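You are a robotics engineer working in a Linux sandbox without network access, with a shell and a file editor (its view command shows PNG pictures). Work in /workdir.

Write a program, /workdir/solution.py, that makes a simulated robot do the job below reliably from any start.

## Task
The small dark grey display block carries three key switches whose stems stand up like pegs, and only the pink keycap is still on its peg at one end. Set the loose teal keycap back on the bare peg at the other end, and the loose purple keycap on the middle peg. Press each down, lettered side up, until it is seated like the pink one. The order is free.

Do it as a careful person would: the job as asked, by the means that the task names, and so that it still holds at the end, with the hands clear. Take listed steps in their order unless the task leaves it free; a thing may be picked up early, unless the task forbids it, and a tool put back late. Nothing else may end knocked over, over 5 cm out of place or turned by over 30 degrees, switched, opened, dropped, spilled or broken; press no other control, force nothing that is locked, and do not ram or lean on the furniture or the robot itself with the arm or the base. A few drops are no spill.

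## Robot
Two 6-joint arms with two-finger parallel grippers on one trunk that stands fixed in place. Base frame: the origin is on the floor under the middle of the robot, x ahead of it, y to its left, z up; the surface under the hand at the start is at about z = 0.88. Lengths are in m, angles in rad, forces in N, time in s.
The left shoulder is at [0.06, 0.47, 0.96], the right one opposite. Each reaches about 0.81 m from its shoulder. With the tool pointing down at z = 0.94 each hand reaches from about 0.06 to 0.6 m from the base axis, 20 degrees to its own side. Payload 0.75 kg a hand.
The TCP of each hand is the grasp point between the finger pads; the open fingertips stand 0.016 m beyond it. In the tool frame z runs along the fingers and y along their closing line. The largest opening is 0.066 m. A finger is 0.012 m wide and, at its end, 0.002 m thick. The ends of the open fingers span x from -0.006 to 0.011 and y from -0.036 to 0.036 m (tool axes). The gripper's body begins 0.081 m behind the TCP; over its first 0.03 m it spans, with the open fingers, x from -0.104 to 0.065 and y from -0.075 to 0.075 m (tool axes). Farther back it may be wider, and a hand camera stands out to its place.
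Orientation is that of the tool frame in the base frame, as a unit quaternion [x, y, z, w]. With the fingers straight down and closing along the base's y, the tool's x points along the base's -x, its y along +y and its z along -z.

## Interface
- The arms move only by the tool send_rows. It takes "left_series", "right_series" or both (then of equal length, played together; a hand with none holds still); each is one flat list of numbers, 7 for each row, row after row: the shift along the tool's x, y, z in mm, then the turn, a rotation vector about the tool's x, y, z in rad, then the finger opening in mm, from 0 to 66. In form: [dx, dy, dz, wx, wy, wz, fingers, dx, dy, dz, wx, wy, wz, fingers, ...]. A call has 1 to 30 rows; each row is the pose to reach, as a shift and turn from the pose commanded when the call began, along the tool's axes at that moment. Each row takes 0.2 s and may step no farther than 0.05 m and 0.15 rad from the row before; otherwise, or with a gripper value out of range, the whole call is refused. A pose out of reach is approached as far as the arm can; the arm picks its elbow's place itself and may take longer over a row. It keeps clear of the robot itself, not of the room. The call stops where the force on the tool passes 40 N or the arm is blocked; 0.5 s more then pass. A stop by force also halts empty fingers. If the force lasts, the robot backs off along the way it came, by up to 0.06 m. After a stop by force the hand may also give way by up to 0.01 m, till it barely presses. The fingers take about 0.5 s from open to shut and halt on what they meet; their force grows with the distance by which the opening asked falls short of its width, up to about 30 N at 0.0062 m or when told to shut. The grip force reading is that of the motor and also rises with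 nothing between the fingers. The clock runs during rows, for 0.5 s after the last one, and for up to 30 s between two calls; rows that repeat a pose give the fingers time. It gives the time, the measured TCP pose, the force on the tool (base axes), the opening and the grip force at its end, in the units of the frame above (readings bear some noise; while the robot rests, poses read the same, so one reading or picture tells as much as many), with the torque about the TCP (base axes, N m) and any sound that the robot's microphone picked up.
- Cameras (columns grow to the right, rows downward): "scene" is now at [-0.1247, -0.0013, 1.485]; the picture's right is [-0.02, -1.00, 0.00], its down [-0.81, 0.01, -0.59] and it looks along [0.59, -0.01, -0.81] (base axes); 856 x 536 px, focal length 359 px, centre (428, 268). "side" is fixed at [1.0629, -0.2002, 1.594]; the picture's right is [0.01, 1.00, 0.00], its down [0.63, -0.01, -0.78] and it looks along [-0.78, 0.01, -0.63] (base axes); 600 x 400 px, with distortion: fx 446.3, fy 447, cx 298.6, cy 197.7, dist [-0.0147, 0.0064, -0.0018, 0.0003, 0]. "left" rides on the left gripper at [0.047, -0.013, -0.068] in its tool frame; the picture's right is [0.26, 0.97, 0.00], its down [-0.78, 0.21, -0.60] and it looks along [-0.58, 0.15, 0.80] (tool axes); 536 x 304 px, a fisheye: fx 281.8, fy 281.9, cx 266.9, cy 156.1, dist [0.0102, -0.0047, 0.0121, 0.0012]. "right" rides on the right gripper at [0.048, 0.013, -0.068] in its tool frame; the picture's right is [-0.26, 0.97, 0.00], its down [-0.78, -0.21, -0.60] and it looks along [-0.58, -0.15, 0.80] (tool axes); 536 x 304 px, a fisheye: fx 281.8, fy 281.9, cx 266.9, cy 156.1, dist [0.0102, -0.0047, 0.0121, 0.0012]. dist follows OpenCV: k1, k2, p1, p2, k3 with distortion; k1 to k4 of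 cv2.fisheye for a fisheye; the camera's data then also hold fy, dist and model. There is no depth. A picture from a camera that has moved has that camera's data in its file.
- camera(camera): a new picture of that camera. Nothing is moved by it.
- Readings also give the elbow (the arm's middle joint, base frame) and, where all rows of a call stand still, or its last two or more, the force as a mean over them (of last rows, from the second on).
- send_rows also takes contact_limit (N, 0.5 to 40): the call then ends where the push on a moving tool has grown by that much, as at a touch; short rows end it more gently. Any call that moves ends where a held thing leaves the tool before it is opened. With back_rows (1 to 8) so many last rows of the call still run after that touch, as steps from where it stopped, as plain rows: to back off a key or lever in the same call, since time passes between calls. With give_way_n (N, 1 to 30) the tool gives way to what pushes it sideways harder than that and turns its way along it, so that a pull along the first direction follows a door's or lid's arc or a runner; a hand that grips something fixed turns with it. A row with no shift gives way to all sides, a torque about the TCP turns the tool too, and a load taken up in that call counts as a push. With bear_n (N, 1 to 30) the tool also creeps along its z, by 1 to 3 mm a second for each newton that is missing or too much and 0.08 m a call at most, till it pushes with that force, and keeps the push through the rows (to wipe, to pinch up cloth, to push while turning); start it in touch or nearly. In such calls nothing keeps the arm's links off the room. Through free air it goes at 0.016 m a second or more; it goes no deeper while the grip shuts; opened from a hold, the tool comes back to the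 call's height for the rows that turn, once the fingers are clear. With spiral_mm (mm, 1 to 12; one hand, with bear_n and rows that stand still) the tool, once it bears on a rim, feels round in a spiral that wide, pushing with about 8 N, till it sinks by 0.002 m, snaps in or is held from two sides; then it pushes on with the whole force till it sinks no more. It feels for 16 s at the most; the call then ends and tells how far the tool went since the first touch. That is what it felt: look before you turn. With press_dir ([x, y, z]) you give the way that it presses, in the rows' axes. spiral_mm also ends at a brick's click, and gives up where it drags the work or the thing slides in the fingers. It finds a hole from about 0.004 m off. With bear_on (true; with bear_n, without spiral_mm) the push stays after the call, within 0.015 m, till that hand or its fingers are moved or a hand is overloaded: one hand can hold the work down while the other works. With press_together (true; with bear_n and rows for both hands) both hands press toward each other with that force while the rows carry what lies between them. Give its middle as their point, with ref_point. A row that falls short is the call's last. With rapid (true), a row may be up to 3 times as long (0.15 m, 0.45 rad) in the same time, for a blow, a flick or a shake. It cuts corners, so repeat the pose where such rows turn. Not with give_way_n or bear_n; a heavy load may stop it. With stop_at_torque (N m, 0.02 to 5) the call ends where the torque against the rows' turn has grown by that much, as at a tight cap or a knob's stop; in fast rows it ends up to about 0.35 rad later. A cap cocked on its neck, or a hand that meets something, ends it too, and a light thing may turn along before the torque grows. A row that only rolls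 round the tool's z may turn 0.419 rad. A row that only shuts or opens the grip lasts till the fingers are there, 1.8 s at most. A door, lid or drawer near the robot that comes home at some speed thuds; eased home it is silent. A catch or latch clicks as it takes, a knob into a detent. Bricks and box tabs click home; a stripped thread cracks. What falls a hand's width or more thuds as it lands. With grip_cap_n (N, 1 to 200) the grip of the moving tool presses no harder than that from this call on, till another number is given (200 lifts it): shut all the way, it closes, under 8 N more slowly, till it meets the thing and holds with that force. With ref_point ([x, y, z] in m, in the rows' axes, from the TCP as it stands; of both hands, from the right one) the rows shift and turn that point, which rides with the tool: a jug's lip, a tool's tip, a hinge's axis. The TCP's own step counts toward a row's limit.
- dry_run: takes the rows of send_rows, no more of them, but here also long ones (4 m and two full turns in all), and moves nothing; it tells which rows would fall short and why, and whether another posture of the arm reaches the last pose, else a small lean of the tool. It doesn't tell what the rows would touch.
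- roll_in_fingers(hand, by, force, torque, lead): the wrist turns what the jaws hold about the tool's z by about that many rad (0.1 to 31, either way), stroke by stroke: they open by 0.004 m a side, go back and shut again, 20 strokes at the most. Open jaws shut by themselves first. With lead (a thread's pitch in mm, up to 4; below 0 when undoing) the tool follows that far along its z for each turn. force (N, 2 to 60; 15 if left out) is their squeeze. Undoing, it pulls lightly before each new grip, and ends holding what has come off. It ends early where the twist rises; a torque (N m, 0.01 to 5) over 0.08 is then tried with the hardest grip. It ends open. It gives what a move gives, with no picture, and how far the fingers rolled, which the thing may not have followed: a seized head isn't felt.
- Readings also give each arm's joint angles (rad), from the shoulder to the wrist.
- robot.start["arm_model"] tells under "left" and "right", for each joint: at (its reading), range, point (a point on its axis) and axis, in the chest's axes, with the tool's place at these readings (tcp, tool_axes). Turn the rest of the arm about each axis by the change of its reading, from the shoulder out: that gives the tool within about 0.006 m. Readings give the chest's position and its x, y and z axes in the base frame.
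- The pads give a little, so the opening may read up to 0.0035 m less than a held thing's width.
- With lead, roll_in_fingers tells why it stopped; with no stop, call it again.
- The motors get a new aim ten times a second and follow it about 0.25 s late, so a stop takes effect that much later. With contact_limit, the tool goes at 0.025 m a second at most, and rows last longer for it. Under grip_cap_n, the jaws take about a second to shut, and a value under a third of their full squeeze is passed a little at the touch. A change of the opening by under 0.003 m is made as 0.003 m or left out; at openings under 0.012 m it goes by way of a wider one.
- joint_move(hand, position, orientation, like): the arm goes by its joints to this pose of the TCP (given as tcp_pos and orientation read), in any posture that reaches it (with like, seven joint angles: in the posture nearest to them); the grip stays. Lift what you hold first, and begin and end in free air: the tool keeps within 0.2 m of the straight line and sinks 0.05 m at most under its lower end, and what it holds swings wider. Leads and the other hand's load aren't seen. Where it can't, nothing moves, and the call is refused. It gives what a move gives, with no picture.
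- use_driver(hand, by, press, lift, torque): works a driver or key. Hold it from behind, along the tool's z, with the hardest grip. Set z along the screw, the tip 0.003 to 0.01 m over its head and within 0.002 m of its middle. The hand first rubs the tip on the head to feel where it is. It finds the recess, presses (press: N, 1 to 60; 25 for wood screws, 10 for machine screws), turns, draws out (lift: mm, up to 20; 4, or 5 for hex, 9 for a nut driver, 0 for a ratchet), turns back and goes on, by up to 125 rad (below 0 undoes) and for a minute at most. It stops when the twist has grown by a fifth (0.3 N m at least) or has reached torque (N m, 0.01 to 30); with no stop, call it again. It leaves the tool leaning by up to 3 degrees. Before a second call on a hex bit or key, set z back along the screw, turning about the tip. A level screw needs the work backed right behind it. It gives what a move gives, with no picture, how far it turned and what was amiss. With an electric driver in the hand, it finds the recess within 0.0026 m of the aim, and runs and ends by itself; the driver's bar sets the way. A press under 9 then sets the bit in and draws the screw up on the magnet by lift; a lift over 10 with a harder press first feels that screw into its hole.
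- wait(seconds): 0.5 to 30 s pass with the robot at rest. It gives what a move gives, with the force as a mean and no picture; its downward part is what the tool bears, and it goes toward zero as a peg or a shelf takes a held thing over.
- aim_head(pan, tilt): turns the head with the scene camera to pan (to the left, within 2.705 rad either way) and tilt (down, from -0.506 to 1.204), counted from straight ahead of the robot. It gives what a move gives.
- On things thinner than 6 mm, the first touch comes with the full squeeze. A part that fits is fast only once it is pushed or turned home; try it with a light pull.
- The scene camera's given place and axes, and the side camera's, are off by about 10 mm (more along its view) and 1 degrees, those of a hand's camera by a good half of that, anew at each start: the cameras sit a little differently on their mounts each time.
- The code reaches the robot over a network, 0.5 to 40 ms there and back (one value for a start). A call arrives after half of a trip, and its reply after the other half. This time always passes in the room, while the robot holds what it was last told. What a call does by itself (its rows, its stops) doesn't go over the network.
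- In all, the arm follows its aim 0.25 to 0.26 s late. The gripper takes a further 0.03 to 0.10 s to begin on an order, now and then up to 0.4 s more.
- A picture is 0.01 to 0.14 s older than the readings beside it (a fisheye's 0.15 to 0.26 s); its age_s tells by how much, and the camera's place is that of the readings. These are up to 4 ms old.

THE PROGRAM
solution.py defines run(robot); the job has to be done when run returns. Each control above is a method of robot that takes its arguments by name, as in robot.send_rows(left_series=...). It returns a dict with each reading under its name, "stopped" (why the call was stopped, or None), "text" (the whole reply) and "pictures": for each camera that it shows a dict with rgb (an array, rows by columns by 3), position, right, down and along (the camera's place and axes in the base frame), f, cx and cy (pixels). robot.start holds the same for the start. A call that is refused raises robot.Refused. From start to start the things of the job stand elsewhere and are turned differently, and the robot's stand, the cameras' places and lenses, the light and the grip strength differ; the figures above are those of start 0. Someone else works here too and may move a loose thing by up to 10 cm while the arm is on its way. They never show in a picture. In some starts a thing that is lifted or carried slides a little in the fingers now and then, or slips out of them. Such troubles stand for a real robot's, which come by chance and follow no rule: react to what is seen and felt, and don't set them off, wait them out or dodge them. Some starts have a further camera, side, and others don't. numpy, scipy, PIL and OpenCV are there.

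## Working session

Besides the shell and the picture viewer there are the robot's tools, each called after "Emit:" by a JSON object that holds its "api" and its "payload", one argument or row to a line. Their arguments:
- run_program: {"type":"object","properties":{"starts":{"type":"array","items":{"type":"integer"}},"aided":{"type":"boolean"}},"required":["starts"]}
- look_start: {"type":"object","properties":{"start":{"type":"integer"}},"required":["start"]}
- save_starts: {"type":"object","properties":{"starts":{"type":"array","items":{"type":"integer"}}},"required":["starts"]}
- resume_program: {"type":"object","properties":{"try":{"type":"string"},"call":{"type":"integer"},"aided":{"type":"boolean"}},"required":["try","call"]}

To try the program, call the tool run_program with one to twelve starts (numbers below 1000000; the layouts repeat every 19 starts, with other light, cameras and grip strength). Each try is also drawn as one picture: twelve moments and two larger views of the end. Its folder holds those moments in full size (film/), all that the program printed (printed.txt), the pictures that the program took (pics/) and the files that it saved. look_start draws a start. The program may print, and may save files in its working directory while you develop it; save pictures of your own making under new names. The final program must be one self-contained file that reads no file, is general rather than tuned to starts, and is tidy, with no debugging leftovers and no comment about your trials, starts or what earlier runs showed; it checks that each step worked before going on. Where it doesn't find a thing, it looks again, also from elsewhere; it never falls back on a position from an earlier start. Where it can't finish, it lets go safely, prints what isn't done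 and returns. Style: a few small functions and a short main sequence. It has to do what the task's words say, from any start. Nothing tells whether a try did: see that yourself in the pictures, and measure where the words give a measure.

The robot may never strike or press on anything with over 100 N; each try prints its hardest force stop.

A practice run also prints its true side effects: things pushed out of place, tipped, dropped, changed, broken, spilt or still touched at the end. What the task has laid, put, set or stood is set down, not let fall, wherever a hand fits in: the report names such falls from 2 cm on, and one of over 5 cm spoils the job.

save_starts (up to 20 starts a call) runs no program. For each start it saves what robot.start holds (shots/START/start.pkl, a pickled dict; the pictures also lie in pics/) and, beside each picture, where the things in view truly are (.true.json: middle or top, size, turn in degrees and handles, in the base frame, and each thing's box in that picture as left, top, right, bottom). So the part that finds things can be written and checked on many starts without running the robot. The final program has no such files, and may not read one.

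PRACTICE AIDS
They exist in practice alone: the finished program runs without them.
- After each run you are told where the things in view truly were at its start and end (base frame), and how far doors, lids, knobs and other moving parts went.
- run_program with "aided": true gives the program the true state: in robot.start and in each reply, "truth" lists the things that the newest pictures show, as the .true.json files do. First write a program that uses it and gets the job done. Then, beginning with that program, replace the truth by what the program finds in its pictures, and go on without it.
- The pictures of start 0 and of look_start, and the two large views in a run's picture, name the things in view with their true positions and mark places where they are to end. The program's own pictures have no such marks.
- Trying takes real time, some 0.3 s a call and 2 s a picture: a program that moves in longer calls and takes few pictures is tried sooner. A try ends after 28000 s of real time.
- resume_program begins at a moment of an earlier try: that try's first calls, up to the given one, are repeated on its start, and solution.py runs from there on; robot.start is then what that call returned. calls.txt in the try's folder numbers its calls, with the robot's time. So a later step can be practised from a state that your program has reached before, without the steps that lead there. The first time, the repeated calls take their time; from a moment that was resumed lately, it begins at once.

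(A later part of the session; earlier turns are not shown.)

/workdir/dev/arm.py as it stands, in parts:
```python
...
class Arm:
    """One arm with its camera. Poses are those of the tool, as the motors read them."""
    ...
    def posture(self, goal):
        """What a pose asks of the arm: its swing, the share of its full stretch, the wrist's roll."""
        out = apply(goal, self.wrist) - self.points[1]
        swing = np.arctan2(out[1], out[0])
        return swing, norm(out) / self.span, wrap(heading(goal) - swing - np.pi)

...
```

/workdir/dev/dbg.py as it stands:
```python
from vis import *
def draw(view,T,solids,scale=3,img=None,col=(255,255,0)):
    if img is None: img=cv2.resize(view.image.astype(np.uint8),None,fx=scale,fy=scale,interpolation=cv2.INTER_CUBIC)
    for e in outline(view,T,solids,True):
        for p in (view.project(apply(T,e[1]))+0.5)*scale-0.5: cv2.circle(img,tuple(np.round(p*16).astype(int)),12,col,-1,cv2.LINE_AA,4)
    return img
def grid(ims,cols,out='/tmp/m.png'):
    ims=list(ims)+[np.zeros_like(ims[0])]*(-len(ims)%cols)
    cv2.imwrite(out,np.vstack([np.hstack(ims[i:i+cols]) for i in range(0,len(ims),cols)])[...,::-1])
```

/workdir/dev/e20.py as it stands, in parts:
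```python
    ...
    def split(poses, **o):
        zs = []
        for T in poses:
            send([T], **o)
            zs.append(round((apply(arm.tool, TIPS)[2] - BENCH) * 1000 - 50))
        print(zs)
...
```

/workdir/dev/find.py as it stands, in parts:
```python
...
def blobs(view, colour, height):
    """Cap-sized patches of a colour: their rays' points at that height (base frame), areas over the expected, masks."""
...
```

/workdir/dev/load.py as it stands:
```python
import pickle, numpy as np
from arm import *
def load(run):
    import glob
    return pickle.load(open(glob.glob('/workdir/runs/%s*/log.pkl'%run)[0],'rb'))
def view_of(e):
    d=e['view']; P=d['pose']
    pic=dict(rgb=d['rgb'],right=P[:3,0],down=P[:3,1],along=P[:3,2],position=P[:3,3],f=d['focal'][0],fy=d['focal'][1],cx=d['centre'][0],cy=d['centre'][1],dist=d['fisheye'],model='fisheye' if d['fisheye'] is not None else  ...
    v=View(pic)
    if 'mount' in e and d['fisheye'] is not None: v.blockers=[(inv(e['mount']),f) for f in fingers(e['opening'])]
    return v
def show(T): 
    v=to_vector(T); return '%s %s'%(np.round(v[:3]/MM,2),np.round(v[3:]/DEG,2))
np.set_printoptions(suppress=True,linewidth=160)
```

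```bash
cd /workdir/dev; cat > t32.py <<'E'
import pickle,sys,glob
from job import *
np.set_printoptions(suppress=True,linewidth=190,precision=1)
for run in sys.argv[1:]:
  for f in sorted(glob.glob('../runs/%s*/log.pkl'%run)):
    L=pickle.load(open(f,'rb'))
    for i,e in enumerate(L):
        if e['tag']=='plan': lean=e['lean']
        if e['tag']=='send' and e['options'].get('grip_cap_n')==5:
            miss=L[i-1].get('miss')
            ops=[L[i+k]['opening']*1000 for k in range(3)]
            later=[]; end=''
            for x in L[i+3:]:
                if x['tag']=='held': later.append((x['op'],x['d']))
                if x['tag']=='snapped': end='snap'; break
                if x['tag']=='trouble': end=x['what'][:15]+x['what'][32:50]; break
                if x['tag']=='plan': break
            d=np.array([l[1] for l in later])
            print(f[8:19],e['side'][0],'lean%3d'%round(lean),'miss',miss[:3],'op',np.array(ops),'-> %.1f'%later[-1][0],'d0',d[0],'drift',np.abs(d-d[0]).max(0),end)
E
python3 t32.py 022 019
```

```text
022_start10 l lean  0 miss [ 0.2  0.2 -0.3] op [15.  14.6 14.5] -> 14.5 d0 [ 0.9  0.   0.  -1.2  0.1 -0.5] drift [0.1 0.  0.  0.  0.6 1. ] stopped in row e held thing left 
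022_start10 r lean  8 miss [ 0.5 -0.7  0.1] op [15.5 15.1 15. ] -> 15.0 d0 [-0.  -0.  -0.  -0.2  0.5  0.7] drift [0.3 0.  0.1 0.6 1.7 0.4] snap
022_start10 l lean  0 miss [ 0.1 -0.3  0.5] op [14.6 14.5 14.3] -> 14.3 d0 [-0.1  0.   0.  -0.5  0.  -0.1] drift [0. 0. 0. 0. 0. 0.] stopped in row e held thing left 
022_start10 l lean  0 miss [1.2 1.  0.4] op [14.8 14.5 14.3] -> 14.3 d0 [ 0.3  0.  -0.  -0.3 -0.4 -0.2] drift [0. 0. 0. 0. 0. 0.] stopped in row e held thing left 
022_start10 l lean  0 miss [0.1 0.6 0.8] op [14.8 14.5 14.3] -> 14.3 d0 [ 0.1  0.   0.  -2.2 -0.1  0.2] drift [0. 0. 0. 0. 0. 0.] stopped in row he held thing left
022_start10 l lean -4 miss [-0.2  0.9  0.1] op [15.6 15.5 15.1] -> 15.1 d0 [-0.6  0.   0.  -2.7  0.6  0.6] drift [0.1 0.  0.  0.2 1.1 1. ] snap
022_start11 l lean  0 miss [0.2 0.8 0.2] op [15.5 15.2 15.2] -> 14.9 d0 [ 0.  -0.   0.   0.7  0.5  0.6] drift [0.2 0.  0.5 0.3 1.8 0.7] snap
022_start11 r lean  0 miss [-0.4  0.3  0.6] op [17.  16.7 16.4] -> 16.4 d0 [-0.  -0.1  0.   5.2  0.9  1.2] drift [0.4 0.  0.  0.3 3.1 1. ] snap
022_start13 l lean  0 miss [ 0.5 -0.3 -0.4] op [15.4 15.1 14.9] -> 14.9 d0 [ 0.   0.   0.   0.4 -0.5 -0.2] drift [0.1 0.  0.  1.5 1.6 0.9] snap
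022_start13 r lean  4 miss [-0.  -0.6 -0.3] op [15.8 15.6 15.6] -> 15.6 d0 [-0.  -0.   0.   2.3  0.1  0. ] drift [0. 0. 0. 0. 0. 0.] stopped in row the held thing lef
022_start14 l lean  0 miss [ 0.4 -0.2 -0.6] op [15.5 15.5 15.2] -> 15.2 d0 [ 1.1  0.1  0.  -4.7  0.8 -0.5] drift [0.2 0.  0.  0.1 1.3 0.5] snap
022_start14 r lean  8 miss [ 0.3 -0.2 -0.3] op [15.8 15.5 15.2] -> 15.2 d0 [ 0.7 -0.1  0.1  4.   2.3  0. ] drift [0.4 0.  0.  0.8 1.6 0.2] snap
022_start15 l lean 16 miss [ 0.4 -0.2  0.3] op [15.2 14.8 14.8] -> 14.8 d0 [ 0.4  0.1  0.1 -3.2 -0.4 -0.6] drift [0.5 0.1 0.1 2.4 4.4 1.6] snap
022_start15 r lean  0 miss [-0.4 -0.3 -0.4] op [16.  15.6 15.6] -> 15.6 d0 [ 0.  -0.   0.   0.9  0.4  0.4] drift [0. 0. 0. 0. 0. 0.] 
022_start15 l lean 12 miss [-0.3  0.2  0.1] op [16.7 16.3 16.3] -> 16.3 d0 [ 0.3  0.1  0.1 -0.9 -0.1 -0.8] drift [0.1 0.  0.  0.6 0.4 0.6] snap
022_start16 l lean  0 miss [-0.6 -0.3  0.1] op [15.3 14.7 14.7] -> 14.7 d0 [ 0.3  0.   0.  -0.8  0.5 -0.5] drift [0.2 0.  0.  1.3 1.6 1.1] snap
022_start16 r lean  0 miss [-1.1  0.1  0.2] op [15.3 15.  15. ] -> 15.0 d0 [ 0.4 -0.1  0.   2.4  1.3  0.9] drift [0.1 0.  0.  0.3 0.6 0.6] snap
022_start17 l lean  0 miss [-0.1  0.8  0.1] op [15.  15.  14.6] -> 14.6 d0 [-0.4  0.   0.  -1.6  0.4 -0.6] drift [0.2 0.  0.  0.2 1.1 0.8] snap
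022_start18 l lean  0 miss [ 0.7  0.4 -0. ] op [15.4 15.1 14.9] -> 14.9 d0 [ 0.2  0.1  0.  -3.6  0.9 -0.7] drift [0.1 0.  0.  1.6 1.1 0.6] snap
022_start18 l lean  8 miss [0.4 0.4 0.3] op [16.2 15.9 15.7] -> 15.4 d0 [ 0.   0.   0.  -0.4  0.7 -0. ] drift [0.1 0.  0.5 2.3 1.4 0.3] snap
022_start7/ l lean  0 miss [ 0.7  1.4 -0.7] op [16.1 15.7 15.6] -> 15.5 d0 [ 0.1  0.   0.   0.   1.4 -0.6] drift [0.1 0.  0.2 1.  1.6 0.6] snap
022_start7/ l lean-12 miss [ 0.8 -0.2  0.4] op [14.8 14.6 14.5] -> 14.4 d0 [-1.1  0.  -0.  -2.2  0.1 -2. ] drift [0.1 0.  0.2 0.3 1.4 0.4] snap
022_start9/ l lean  0 miss [ 0.6 -0.4  0.1] op [15.  15.  14.7] -> 14.7 d0 [ 0.  -0.  -0.   0.3 -0.4  0.4] drift [0.4 0.  0.  0.7 2.2 0.6] snap
022_start9/ r lean 20 miss [-0.6  0.2 -0.6] op [16.3 15.7 15.7] -> 15.7 d0 [ 0.2 -0.1  0.1  4.8 -2.1  1.1] drift [0.1 0.  0.  2.6 2.3 0.5] snap
019_start1/ l lean  0 miss [ 1.2  0.9 -0.2] op [15.7 15.7 15.4] -> 15.4 d0 [ 0.1  0.1  0.  -5.3  0.9 -0.7] drift [0.1 0.  0.  1.  1.  1.2] snap
019_start1/ r lean 12 miss [0.9 1.8 1.1] op [15.4 15.4 15. ] -> 15.0 d0 [ 0.8 -0.1  0.  -0.9 -0.3  1.5] drift [0.3 0.  0.1 0.3 0.6 0.7] it could not bes peg
019_start1/ r lean  4 miss [-0.2  0.5 -0.2] op [16.2 15.7 15.5] -> 15.4 d0 [-0.8 -0.1  0.1  5.   1.4  1.4] drift [0.1 0.  0.2 0.3 1.1 0.2] snap
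019_start3/ l lean  0 miss [0.2 0.8 0.2] op [15.6 15.6 15.4] -> 15.1 d0 [-0.2  0.1  0.1 -6.   1.7 -1.2] drift [0.1 0.  0.5 1.  1.1 1. ] snap
019_start3/ r lean  0 miss [ 0.8 -0.7  0.2] op [14.9 14.9 14.6] -> 14.6 d0 [-0.3  0.   0.   0.5  0.1 -0.2] drift [0.2 0.  0.  0.4 1.  0.3] snap
019_start4/ l lean  4 miss [ 0.  -0.2 -0. ] op [15.4 15.4 15. ] -> 14.9 d0 [-1.5  0.1  0.  -2.8  1.2 -0.7] drift [0.3 0.  0.2 1.1 2.1 1. ] snap
019_start4/ r lean  4 miss [ 0.9 -0.4  0.1] op [16.  15.6 15.4] -> 15.4 d0 [-0.2 -0.1  0.1  5.1  4.   1.8] drift [0. 0. 0. 0. 0. 0.] 
019_start4/ l lean  4 miss [ 1.   0.  -0.6] op [14.8 14.6 14.5] -> 14.4 d0 [ 0.8  0.1  0.  -2.3  0.5 -0.5] drift [0.5 0.  0.1 0.1 2.5 0.1] snap
019_start6/ l lean  0 miss [ 0.1 -0.5  0.3] op [15.6 15.2 15.2] -> 15.0 d0 [ 0.4  0.   0.  -1.   0.6  0.5] drift [0.5 0.  0.3 0.3 3.2 0.5] snap
019_start6/ r lean  0 miss [ 1.  -0.1 -0.5] op [16.4 16.  15.8] -> 15.6 d0 [ 0.2 -0.1  0.   3.8  0.8  0.7] drift [0.2 0.  0.3 0.2 1.7 0.9] snap
```

```bash
cd /workdir; sed -n '119,160p;322,362p' runs/022_start17/log.txt | grep -v " look" | cut -c1-200
```

```text
118 send r t110.2 p[328.4, -361.0, 1060.3] lag[-3.5, -2.2, 0.7] F[-11.8, -6.1, -8.5] op66.0 g0.1  
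119 survey {block: [0.35, 0.08, 0.88, -0.0, 0.0, -1.52], caps: {purple: [0.378, -0.017]}}
120 send r t118.7 p[377.0, -33.5, 957.5] lag[-0.9, -0.6, 3.2] F[-8.1, -12.0, -1.7] op66.0 g0.0  
121 send r t119.8 p[379.7, -16.3, 951.0] lag[-1.1, -3.2, 3.2] F[-18.7, -25.9, -5.8] op66.0 g0.1  
123 cap {agree: 0.93, clear: 0.87, v: [384.19, -25.22, 878.33, -2.5, -0.96, 0.6]}
124 plan {side: left, cost: 1.69, lean: 8.0, yaws: [-89.42, -87.0], to: [357.2, 66.62, 905.23]}
125 send r t122.9 p[378.3, -17.8, 985.8] lag[-1.4, -1.6, 3.8] F[-20.4, -28.7, -10.0] op66.0 g0.2  
126 send r t129.6 p[340.2, -288.5, 1048.5] lag[4.1, 2.6, -3.7] F[13.7, 9.8, 3.8] op66.0 g0.0  
127 send r t131.4 p[327.9, -362.2, 1063.1] lag[3.4, 1.3, -3.6] F[13.5, 6.8, 5.5] op66.0 g0.1  
128 send l t132.9 p[324.2, 363.7, 1064.6] lag[-0.2, 0.5, -2.1] F[2.8, -1.1, -3.4] op33.7 g0.1  
129 send l t139.6 p[370.7, 48.2, 968.9] lag[0.1, 3.8, 1.5] F[-14.0, 18.7, -6.2] op33.7 g0.2  
130 send l t142.8 p[381.9, -29.6, 944.8] lag[0.7, 0.5, 0.4] F[-18.4, 28.3, -6.3] op33.7 g0.0  
131 send l t144.0 p[383.7, -30.3, 931.3] lag[-1.3, -1.9, -18.3] F[19.2, -28.4, 4.2] op33.7 g0.0  
133 cap {agree: 0.8, clear: 0.86, v: [381.53, -18.88, 878.99, 0.75, -1.0, 0.35]}
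134 miss {miss: [7.49, 3.1, 32.59, -0.06, -2.8, -0.01]}
135 send l t147.3 p[382.0, -23.2, 910.1] lag[0.4, 0.6, -2.7] F[-15.6, 23.3, -5.2] op33.7 g0.1  
136 settle {miss: [1.0, 0.23, -0.46], turn: [-0.1, 0.28, 0.12], bias: [2.63, 7.91, 11.93, 4.84, -11.61, 5.66]}
138 cap {agree: 0.79, clear: 0.87, v: [381.21, -19.87, 878.77, 0.16, -0.36, -0.01]}
139 miss {miss: [-1.09, 1.33, 12.07, 0.76, 0.87, 0.25]}
140 send l t151.1 p[382.0, -22.0, 897.3] lag[0.7, 2.5, -3.5] F[-0.6, 0.8, 0.5] op33.7 g0.0  
141 settle {miss: [0.92, 2.06, -1.09], turn: [0.01, 0.55, -0.36], bias: [3.73, 5.92, 13.73, 8.44, -17.13, 1.78]}
142 send l t152.9 p[383.3, -22.7, 896.6] lag[2.7, 3.3, -5.0] F[-8.6, 11.4, -2.0] op33.7 g0.0  
143 settle {miss: [2.22, 1.36, -1.79], turn: [0.11, -0.02, -0.13], bias: [7.39, 4.27, 12.67, 6.7, -15.25, 4.34]}
144 send l t154.6 p[381.0, -27.1, 896.6] lag[2.0, -0.2, -6.3] F[15.2, -21.8, 9.9] op33.3 g0.0  
145 settle {miss: [-0.08, -3.04, -1.79], turn: [-0.05, -0.02, -0.12], bias: [5.06, -6.19, 23.17, 7.39, -19.65, 0.15]}
146 send l t156.6 p[379.8, -24.8, 896.8] lag[0.1, 0.8, -8.9] F[-3.0, 5.4, -1.1] op33.7 g0.0  
147 settle {miss: [-1.28, -0.74, -1.59], turn: [-0.12, 0.06, 0.05], bias: [3.69, -5.94, 20.6, 8.46, -17.11, -0.85]}
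149 cap {agree: 0.76, clear: 0.89, v: [381.96, -19.45, 879.73, 2.67, -1.27, 0.0]}
150 miss {miss: [1.22, -1.91, -2.34, -0.7, -2.38, -0.03]}
151 send l t160.4 p[380.2, -26.0, 903.6] lag[-0.5, -0.1, -3.5] F[-4.1, 6.2, -0.9] op33.7 g0.0  
152 settle {miss: [-1.32, -1.5, 4.46], turn: [-0.18, -0.51, 0.24], bias: [1.89, 0.59, 18.14, 6.98, -14.68, 0.28]}
153 send l t162.4 p[381.8, -24.5, 896.2] lag[0.2, 0.4, -7.8] F[4.4, -5.8, 1.4] op33.7 g0.0  
154 settle {miss: [0.28, -0.0, -2.94], turn: [0.22, 0.22, 0.15], bias: [2.43, -5.61, 23.32, 6.2, -17.42, 2.73]}
155 send l t164.5 p[383.4, -23.2, 900.8] lag[2.0, 1.6, -5.2] F[-5.5, 9.1, -1.4] op33.7 g0.1  
156 settle {miss: [1.88, 1.3, 1.66], turn: [-0.11, 0.22, 0.08], bias: [4.31, -7.54, 31.02, 8.64, -24.72, 5.22]}
157 send l t166.3 p[382.5, -22.3, 896.5] lag[2.4, 3.4, -8.4] F[-2.5, 4.1, -3.2] op33.7 g0.0  
158 settle {miss: [0.98, 2.2, -2.64], turn: [-0.28, -0.1, -0.16], bias: [6.04, 2.43, 20.52, 10.61, -14.22, 5.3]}
321 survey {block: [0.35, 0.08, 0.88, -0.0, 0.0, -1.52], caps: {purple: [0.379, -0.017]}}
322 send r t349.2 p[378.8, -35.3, 957.8] lag[0.1, -2.0, 3.5] F[-18.1, -25.1, -8.1] op66.0 g0.0  
323 send r t350.4 p[381.1, -13.4, 951.1] lag[-0.5, 0.0, 3.3] F[-20.4, -28.3, -8.1] op66.0 g0.0  
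325 cap {agree: 0.95, clear: 0.86, v: [385.84, -25.09, 878.67, -2.3, -1.3, -0.64]}
326 plan {side: left, cost: 1.79, lean: 8.0, yaws: [-90.66, -87.0], to: [357.99, 67.04, 905.57]}
327 send r t353.4 p[379.3, -13.5, 979.0] lag[-1.4, -0.1, -3.0] F[-16.1, -21.1, -10.4] op66.0 g0.1  
328 send r t354.7 p[379.5, -18.1, 982.7] lag[0.0, 0.0, 0.0] F[-20.1, -28.5, -10.6] op66.0 g0.0 stopped in row 4 (right hand): the force on the tool passed its limit at 40 N (the readings are from afte
329 trouble {what: stopped in row 4 (right hand): the force on the tool passed its limit at 40 N (the readings are from after the stop); the commanded pose is now the measured one}
330 send l t355.6 p[331.6, 360.8, 1056.4] lag[-0.6, 2.1, -3.2] F[-11.5, 5.9, -7.2] op33.7 g0.1  {stops so far: 1, the hardest at 40 N}
331 send r t362.2 p[337.1, -306.7, 1050.9] lag[4.1, 5.0, -4.9] F[13.7, 8.5, 4.5] op66.0 g0.1  {stops so far: 1, the hardest at 40 N}
332 send r t363.6 p[327.6, -358.3, 1062.2] lag[3.0, 5.3, -4.5] F[12.5, 6.8, 4.4] op66.0 g0.0  {stops so far: 1, the hardest at 40 N}
333 survey {block: [0.35, 0.08, 0.88, -0.0, 0.0, -1.52], caps: {purple: [0.38, -0.017]}}
334 send r t371.7 p[378.1, -33.9, 953.2] lag[-0.6, -0.9, -1.2] F[-17.9, -25.3, -7.2] op66.0 g0.0  {stops so far: 1, the hardest at 40 N}
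335 send r t373.1 p[381.5, -13.9, 946.9] lag[-0.3, -0.5, -0.9] F[-13.8, -21.0, -5.1] op66.0 g0.0  {stops so far: 1, the hardest at 40 N}
337 cap {agree: 0.92, clear: 0.86, v: [385.82, -25.09, 878.97, -1.9, -0.69, -0.54]}
338 plan {side: left, cost: 2.07, lean: 8.0, yaws: [-90.56, -87.0], to: [357.8, 67.0, 905.87]}
339 send r t376.0 p[381.7, -13.4, 981.4] lag[0.6, 0.7, -0.6] F[-19.1, -28.2, -9.8] op66.0 g0.0  {stops so far: 1, the hardest at 40 N}
340 send r t382.6 p[341.3, -287.2, 1045.5] lag[4.5, 2.9, -5.8] F[13.7, 9.3, 4.3] op66.0 g0.1  {stops so far: 1, the hardest at 40 N}
341 send r t384.3 p[328.4, -360.6, 1061.8] lag[3.9, 2.9, -4.9] F[13.4, 5.9, 5.6] op66.0 g0.1  {stops so far: 1, the hardest at 40 N}
342 send l t385.5 p[333.4, 358.9, 1057.7] lag[1.2, 0.2, -1.9] F[-2.2, -0.6, 0.2] op33.7 g0.0  {stops so far: 1, the hardest at 40 N}
343 send l t392.1 p[374.7, 45.7, 962.1] lag[1.0, 2.2, -3.9] F[-14.7, 19.9, -5.3] op33.7 g0.1  {stops so far: 1, the hardest at 40 N}
344 send l t395.2 p[384.2, -28.4, 936.9] lag[1.4, 1.7, -7.4] F[-19.2, 28.7, -6.7] op33.7 g0.0  {stops so far: 1, the hardest at 40 N}
345 send l t396.8 p[384.9, -29.3, 920.2] lag[0.0, 0.0, 0.0] F[11.4, -15.6, 5.7] op33.7 g0.1 stopped in row 3 (left hand): the force on the tool passed its limit at 40 N (the readings are from after th
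346 trouble {what: stopped in row 3 (left hand): the force on the tool passed its limit at 40 N (the readings are from after the stop); the commanded pose is now the measured one}
347 send l t398.3 p[383.5, -27.8, 992.6] lag[0.1, -0.6, -14.6] F[-2.2, 2.7, -7.9] op33.7 g0.0  {stops so far: 2, the hardest at 40 N}
348 send l t405.0 p[351.4, 196.4, 1036.5] lag[1.3, -2.7, -4.6] F[14.3, -13.2, 2.9] op33.7 g0.1  {stops so far: 2, the hardest at 40 N}
349 send l t408.5 p[328.7, 363.8, 1063.6] lag[4.0, -0.1, -3.1] F[12.9, -6.7, 5.4] op33.7 g0.1  {stops so far: 2, the hardest at 40 N}
350 send r t409.4 p[332.8, -357.6, 1054.3] lag[1.2, 1.4, -5.3] F[-12.5, -6.0, -9.2] op66.0 g0.1  {stops so far: 2, the hardest at 40 N}
351 survey {block: [0.35, 0.08, 0.88, -0.0, 0.0, -1.52], caps: {purple: [0.38, -0.017]}}
352 send r t417.7 p[381.0, -27.4, 944.9] lag[0.9, -0.4, -7.2] F[-18.4, -25.7, -7.5] op66.0 g0.0  {stops so far: 2, the hardest at 40 N}
353 send r t418.6 p[382.6, -14.7, 940.3] lag[0.6, -1.2, -7.5] F[-20.6, -29.1, -7.7] op66.0 g0.1  {stops so far: 2, the hardest at 40 N}
355 cap {agree: 0.92, clear: 0.88, v: [385.24, -24.9, 878.98, -2.11, -0.62, -0.5]}
356 plan {side: left, cost: 1.95, lean: 8.0, yaws: [-90.51, -87.0], to: [357.13, 67.18, 905.88]}
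357 send r t421.7 p[382.1, -14.4, 975.8] lag[-0.3, 0.4, -6.2] F[-20.8, -28.0, -8.9] op66.0 g0.1  {stops so far: 2, the hardest at 40 N}
358 send r t423.1 p[383.3, -21.2, 969.5] lag[0.0, 0.0, 0.0] F[-16.7, -25.5, -8.9] op66.0 g0.0 stopped in row 5 (right hand): the force on the tool passed its limit at 40 N (the readings are from after
359 trouble {what: stopped in row 5 (right hand): the force on the tool passed its limit at 40 N (the readings are from after the stop); the commanded pose is now the measured one}
360 send l t424.1 p[330.3, 361.8, 1056.1] lag[-1.9, 3.1, -3.3] F[-10.9, 4.9, -5.5] op33.7 g0.0  {stops so far: 3, the hardest at 40 N}
361 send r t425.2 p[383.6, -19.9, 984.5] lag[0.4, 1.4, 2.5] F[-19.2, -26.2, -8.8] op66.0 g0.0  {stops so far: 3, the hardest at 40 N}
```

View /workdir/runs/022_start17/film.png

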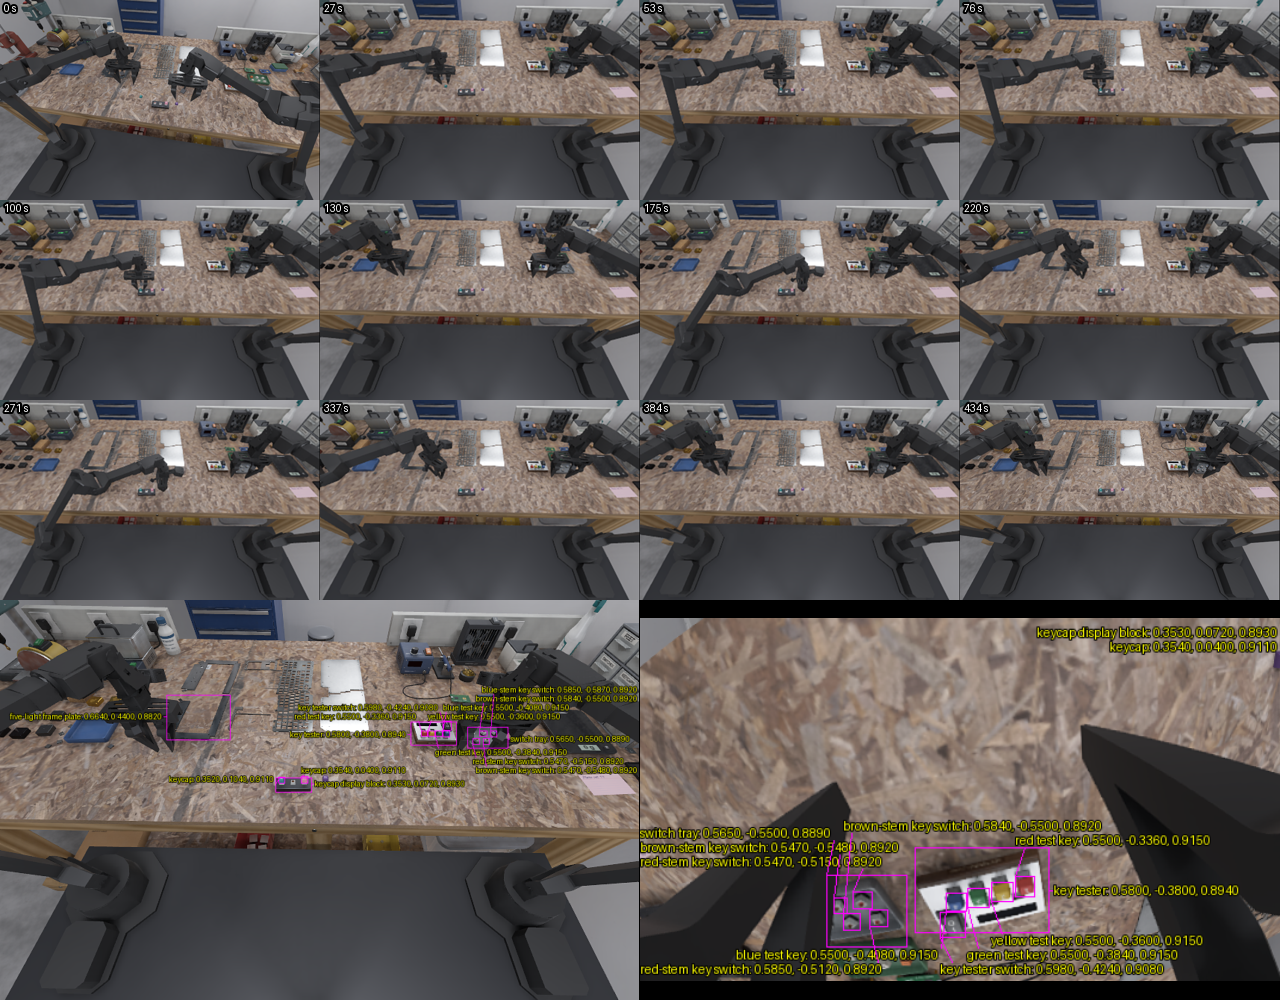

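```bash
cd /workdir/dev; cat > t33.py <<'E'
import pickle,sys,glob
from job import *
np.set_printoptions(suppress=True,linewidth=190,precision=1)
class R: pass
r=R(); r.start=pickle.load(open('../shots/0/start.pkl','rb'))
arms={s:Arm(r,s) for s in ('left','right')}
S=[];F=[]
for run in sys.argv[1:]:
  for f in sorted(glob.glob('../runs/%s*/log.pkl'%run)):
    L=pickle.load(open(f,'rb')); n=int(f.split('start')[1].split('/')[0])
    for i,e in enumerate(L):
        if e['tag']=='settle':
            q=e['reply'][e['side']+'_joint angles']
            S.append((n,q[3],arms[e['side']].posture(e['tool'])[1],norm(e['miss'][:2]),abs(e['miss'][2]),L[i-2]['tag']=='settle' or L[i-2]['tag'] in('miss','aside')))
        if e['tag']=='send' and e['tool'][2,3]>0.925 and (i+1==len(L) or L[i+1]['tag']!='look' or 1):
            F.append((n,e['reply'][e['side']+'_joint angles'][3],norm(e['reply'][e['side']+'_ft_force'])))
S=np.array(S,float);F=np.array(F)
edges=[0,0.55,0.62,0.7,0.8,0.9,1.0,1.2,1.4,2.5]
for a,b in zip(edges,edges[1:]):
    m=(S[:,1]>a)&(S[:,1]<=b); k=(F[:,1]>a)&(F[:,1]<=b)
    print('elbow %.2f-%.2f n=%3d stretch %.3f  xy med %.1f p90 %.1f  z med %.1f p90 %.1f | F n=%d p90 %.0f max %.0f'%(a,b,m.sum(),np.mean(S[m,2]) if m.any() else 0,*(np.percentile(S[m,3],[50,90]) if m.any() else (0,0)),*(np.percentile(S[m,4],[50,90]) if m.any() else (0,0)),k.sum(),*(np.percentile(F[k,2],[90,100]) if k.any() else (0,0))))
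for n in sorted(set(S[:,0])):
    m=S[:,0]==n; print(int(n),m.sum(),'elbow min %.2f'%S[m,1].min(),'xy',np.percentile(S[m,3],[50,90]),'z',np.percentile(S[m,4],[50,90]),'Fmax %.0f'%F[F[:,0]==n,2].max())
E
python3 t33.py 022 019
```

```text
elbow 0.00-0.55 n=  4 stretch 0.987  xy med 1.3 p90 1.8  z med 1.3 p90 2.8 | F n=34 p90 36 max 37
elbow 0.55-0.62 n=  7 stretch 0.981  xy med 0.8 p90 1.9  z med 1.6 p90 4.4 | F n=18 p90 36 max 36
elbow 0.62-0.70 n= 39 stretch 0.973  xy med 1.8 p90 2.8  z med 1.5 p90 2.8 | F n=31 p90 35 max 36
elbow 0.70-0.80 n= 73 stretch 0.963  xy med 1.7 p90 3.3  z med 1.8 p90 5.2 | F n=44 p90 32 max 36
elbow 0.80-0.90 n= 23 stretch 0.945  xy med 0.9 p90 1.7  z med 1.7 p90 3.1 | F n=48 p90 31 max 34
elbow 0.90-1.00 n= 44 stretch 0.930  xy med 0.8 p90 1.7  z med 1.5 p90 4.2 | F n=66 p90 24 max 29
elbow 1.00-1.20 n= 62 stretch 0.896  xy med 1.0 p90 2.0  z med 1.0 p90 2.9 | F n=105 p90 24 max 28
elbow 1.20-1.40 n= 72 stretch 0.846  xy med 1.0 p90 2.2  z med 0.9 p90 3.6 | F n=111 p90 20 max 23
elbow 1.40-2.50 n=136 stretch 0.784  xy med 1.1 p90 1.8  z med 0.7 p90 2.8 | F n=249 p90 17 max 21
1 33 elbow min 0.56 xy [0.7 1.7] z [0.8 2.5] Fmax 34
3 16 elbow min 0.87 xy [0.9 1.4] z [0.7 3.4] Fmax 29
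4 40 elbow min 0.71 xy [1.  2.4] z [1.2 4.8] Fmax 36
6 42 elbow min 1.06 xy [1.1 1.6] z [1.1 2.9] Fmax 26
7 38 elbow min 0.70 xy [1.5 2.3] z [1.6 3.6] Fmax 35
9 38 elbow min 0.51 xy [1.3 2.6] z [1.1 3.7] Fmax 37
10 45 elbow min 0.71 xy [1. 2.] z [0.7 2.5] Fmax 31
11 19 elbow min 0.88 xy [1.1 1.8] z [0.6 3.5] Fmax 32
13 18 elbow min 0.94 xy [1.  1.5] z [1.  3.9] Fmax 34
14 29 elbow min 0.86 xy [1.1 1.8] z [1.9 3.8] Fmax 30
15 32 elbow min 0.77 xy [0.6 1.4] z [1.3 3.9] Fmax 35
16 16 elbow min 0.94 xy [0.7 1.6] z [1.9 3.5] Fmax 34
17 82 elbow min 0.57 xy [1.9 3.2] z [1.6 3.2] Fmax 37
18 12 elbow min 0.72 xy [1.  1.4] z [0.6 2.5] Fmax 31
```

```bash
cd /workdir/dev; grep -n "look\|cap\|survey" ../runs/022_start13/log.txt | sed -n '28,50p' | cut -c1-150; cat lm.py; python3 - <<'E'
from load import *
L=load('022_start13')
idx=[i for i,e in enumerate(L) if e['tag']=='look' and i>120]
ims=[]
for i in idx[:2]:
    v=view_of(L[i]); b=blobs(v,'purple',0.884)[0]; ys,xs=np.nonzero(b[2]); cx,cy=int(xs.mean()),int(ys.mean())
    im=L[i]['view']['rgb']; ims.append(cv2.resize(im[cy-40:cy+40,cx-40:cx+40],None,fx=6,fy=6,interpolation=cv2.INTER_CUBIC))
top=np.hstack(ims); full=cv2.resize(L[idx[0]]['view']['rgb'],(960,544))
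cv2.imwrite('/tmp/m.png',np.vstack([top,full])[...,::-1])
E
```

```text
104:103 look 
105:104 cap {agree: 0.96, clear: 0.87, v: [379.38, -67.53, 877.07, -0.28, -2.05, 0.64]}
111:110 look 
112:111 cap {agree: 0.92, clear: 0.88, v: [378.94, -67.84, 877.89, -0.15, -2.46, 0.51]}
114:113 send r t123.2 p[383.6, -67.0, 896.3] lag[0.1, 0.8, -2.1] F[7.3, 10.9, 3.8] op15.8 g4.7  {grip_cap_n: 5}
115:114 send r t124.3 p[383.7, -67.1, 896.3] lag[0.2, 0.7, -2.1] F[-1.6, -1.6, -1.0] op15.6 g9.7  {grip_cap_n: 10}
116:115 send r t125.4 p[383.0, -67.6, 896.4] lag[-0.5, 0.2, -2.0] F[2.6, 3.6, 1.2] op15.6 g12.1  {grip_cap_n: 15}
117:116 look 
128:127 survey {block: [0.46, 0.06, 0.88, 0.0, 0.0, -0.99], caps: {purple: [0.328, -0.053]}}
130:129 look 
131:130 cap {agree: 0.37, clear: 0.25, v: [345.24, -41.92, 850.85, -0.59, -0.4, 148.31]}
136:135 survey {block: [0.46, 0.06, 0.88, 0.0, 0.0, -0.99], caps: {purple: [0.329, -0.054]}}
138:137 look 
139:138 cap {agree: 0.44, clear: 0.25, v: [347.52, -42.82, 850.38, 0.28, -0.2, 148.18]}
144:143 survey {block: [0.46, 0.06, 0.88, 0.0, 0.0, -0.99], caps: {purple: [0.329, -0.053]}}
146:145 look 
147:146 cap {agree: 0.36, clear: 0.22, v: [346.55, -42.17, 850.64, 0.23, 0.01, 147.66]}
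152:151 survey {block: [0.46, 0.06, 0.88, 0.0, 0.0, -0.99], caps: {purple: [0.329, -0.054]}}
154:153 look 
155:154 cap {agree: 0.42, clear: 0.23, v: [346.02, -41.68, 849.09, -0.28, -0.19, 148.51]}
from load import *
from dbg import *
import sys
L=load(sys.argv[1]); cols=int(sys.argv[2]); sc=float(sys.argv[3]); crop=list(map(int,sys.argv[4].split(','))) if sys.argv[4]!='-' else None
idx=[i for i,e in enumerate(L) if 'view' in e]
sel=eval('idx[%s]'%sys.argv[5]) if ':' in sys.argv[5] else list(map(int,sys.argv[5].split(',')))
ims=[]
for i in sel:
    im=L[i]['view']['rgb']
    if im.shape[0]!=304: im=cv2.resize(im,(536,304))
    if crop: im=im[crop[1]:crop[3],crop[0]:crop[2]]
    im=cv2.resize((255*(im/255)**.75).astype(np.uint8),None,fx=sc,fy=sc,interpolation=cv2.INTER_CUBIC)
    cv2.putText(im,str(i),(4,16),0,.55,(255,255,0),1); ims.append(im)
grid(ims,cols)
```

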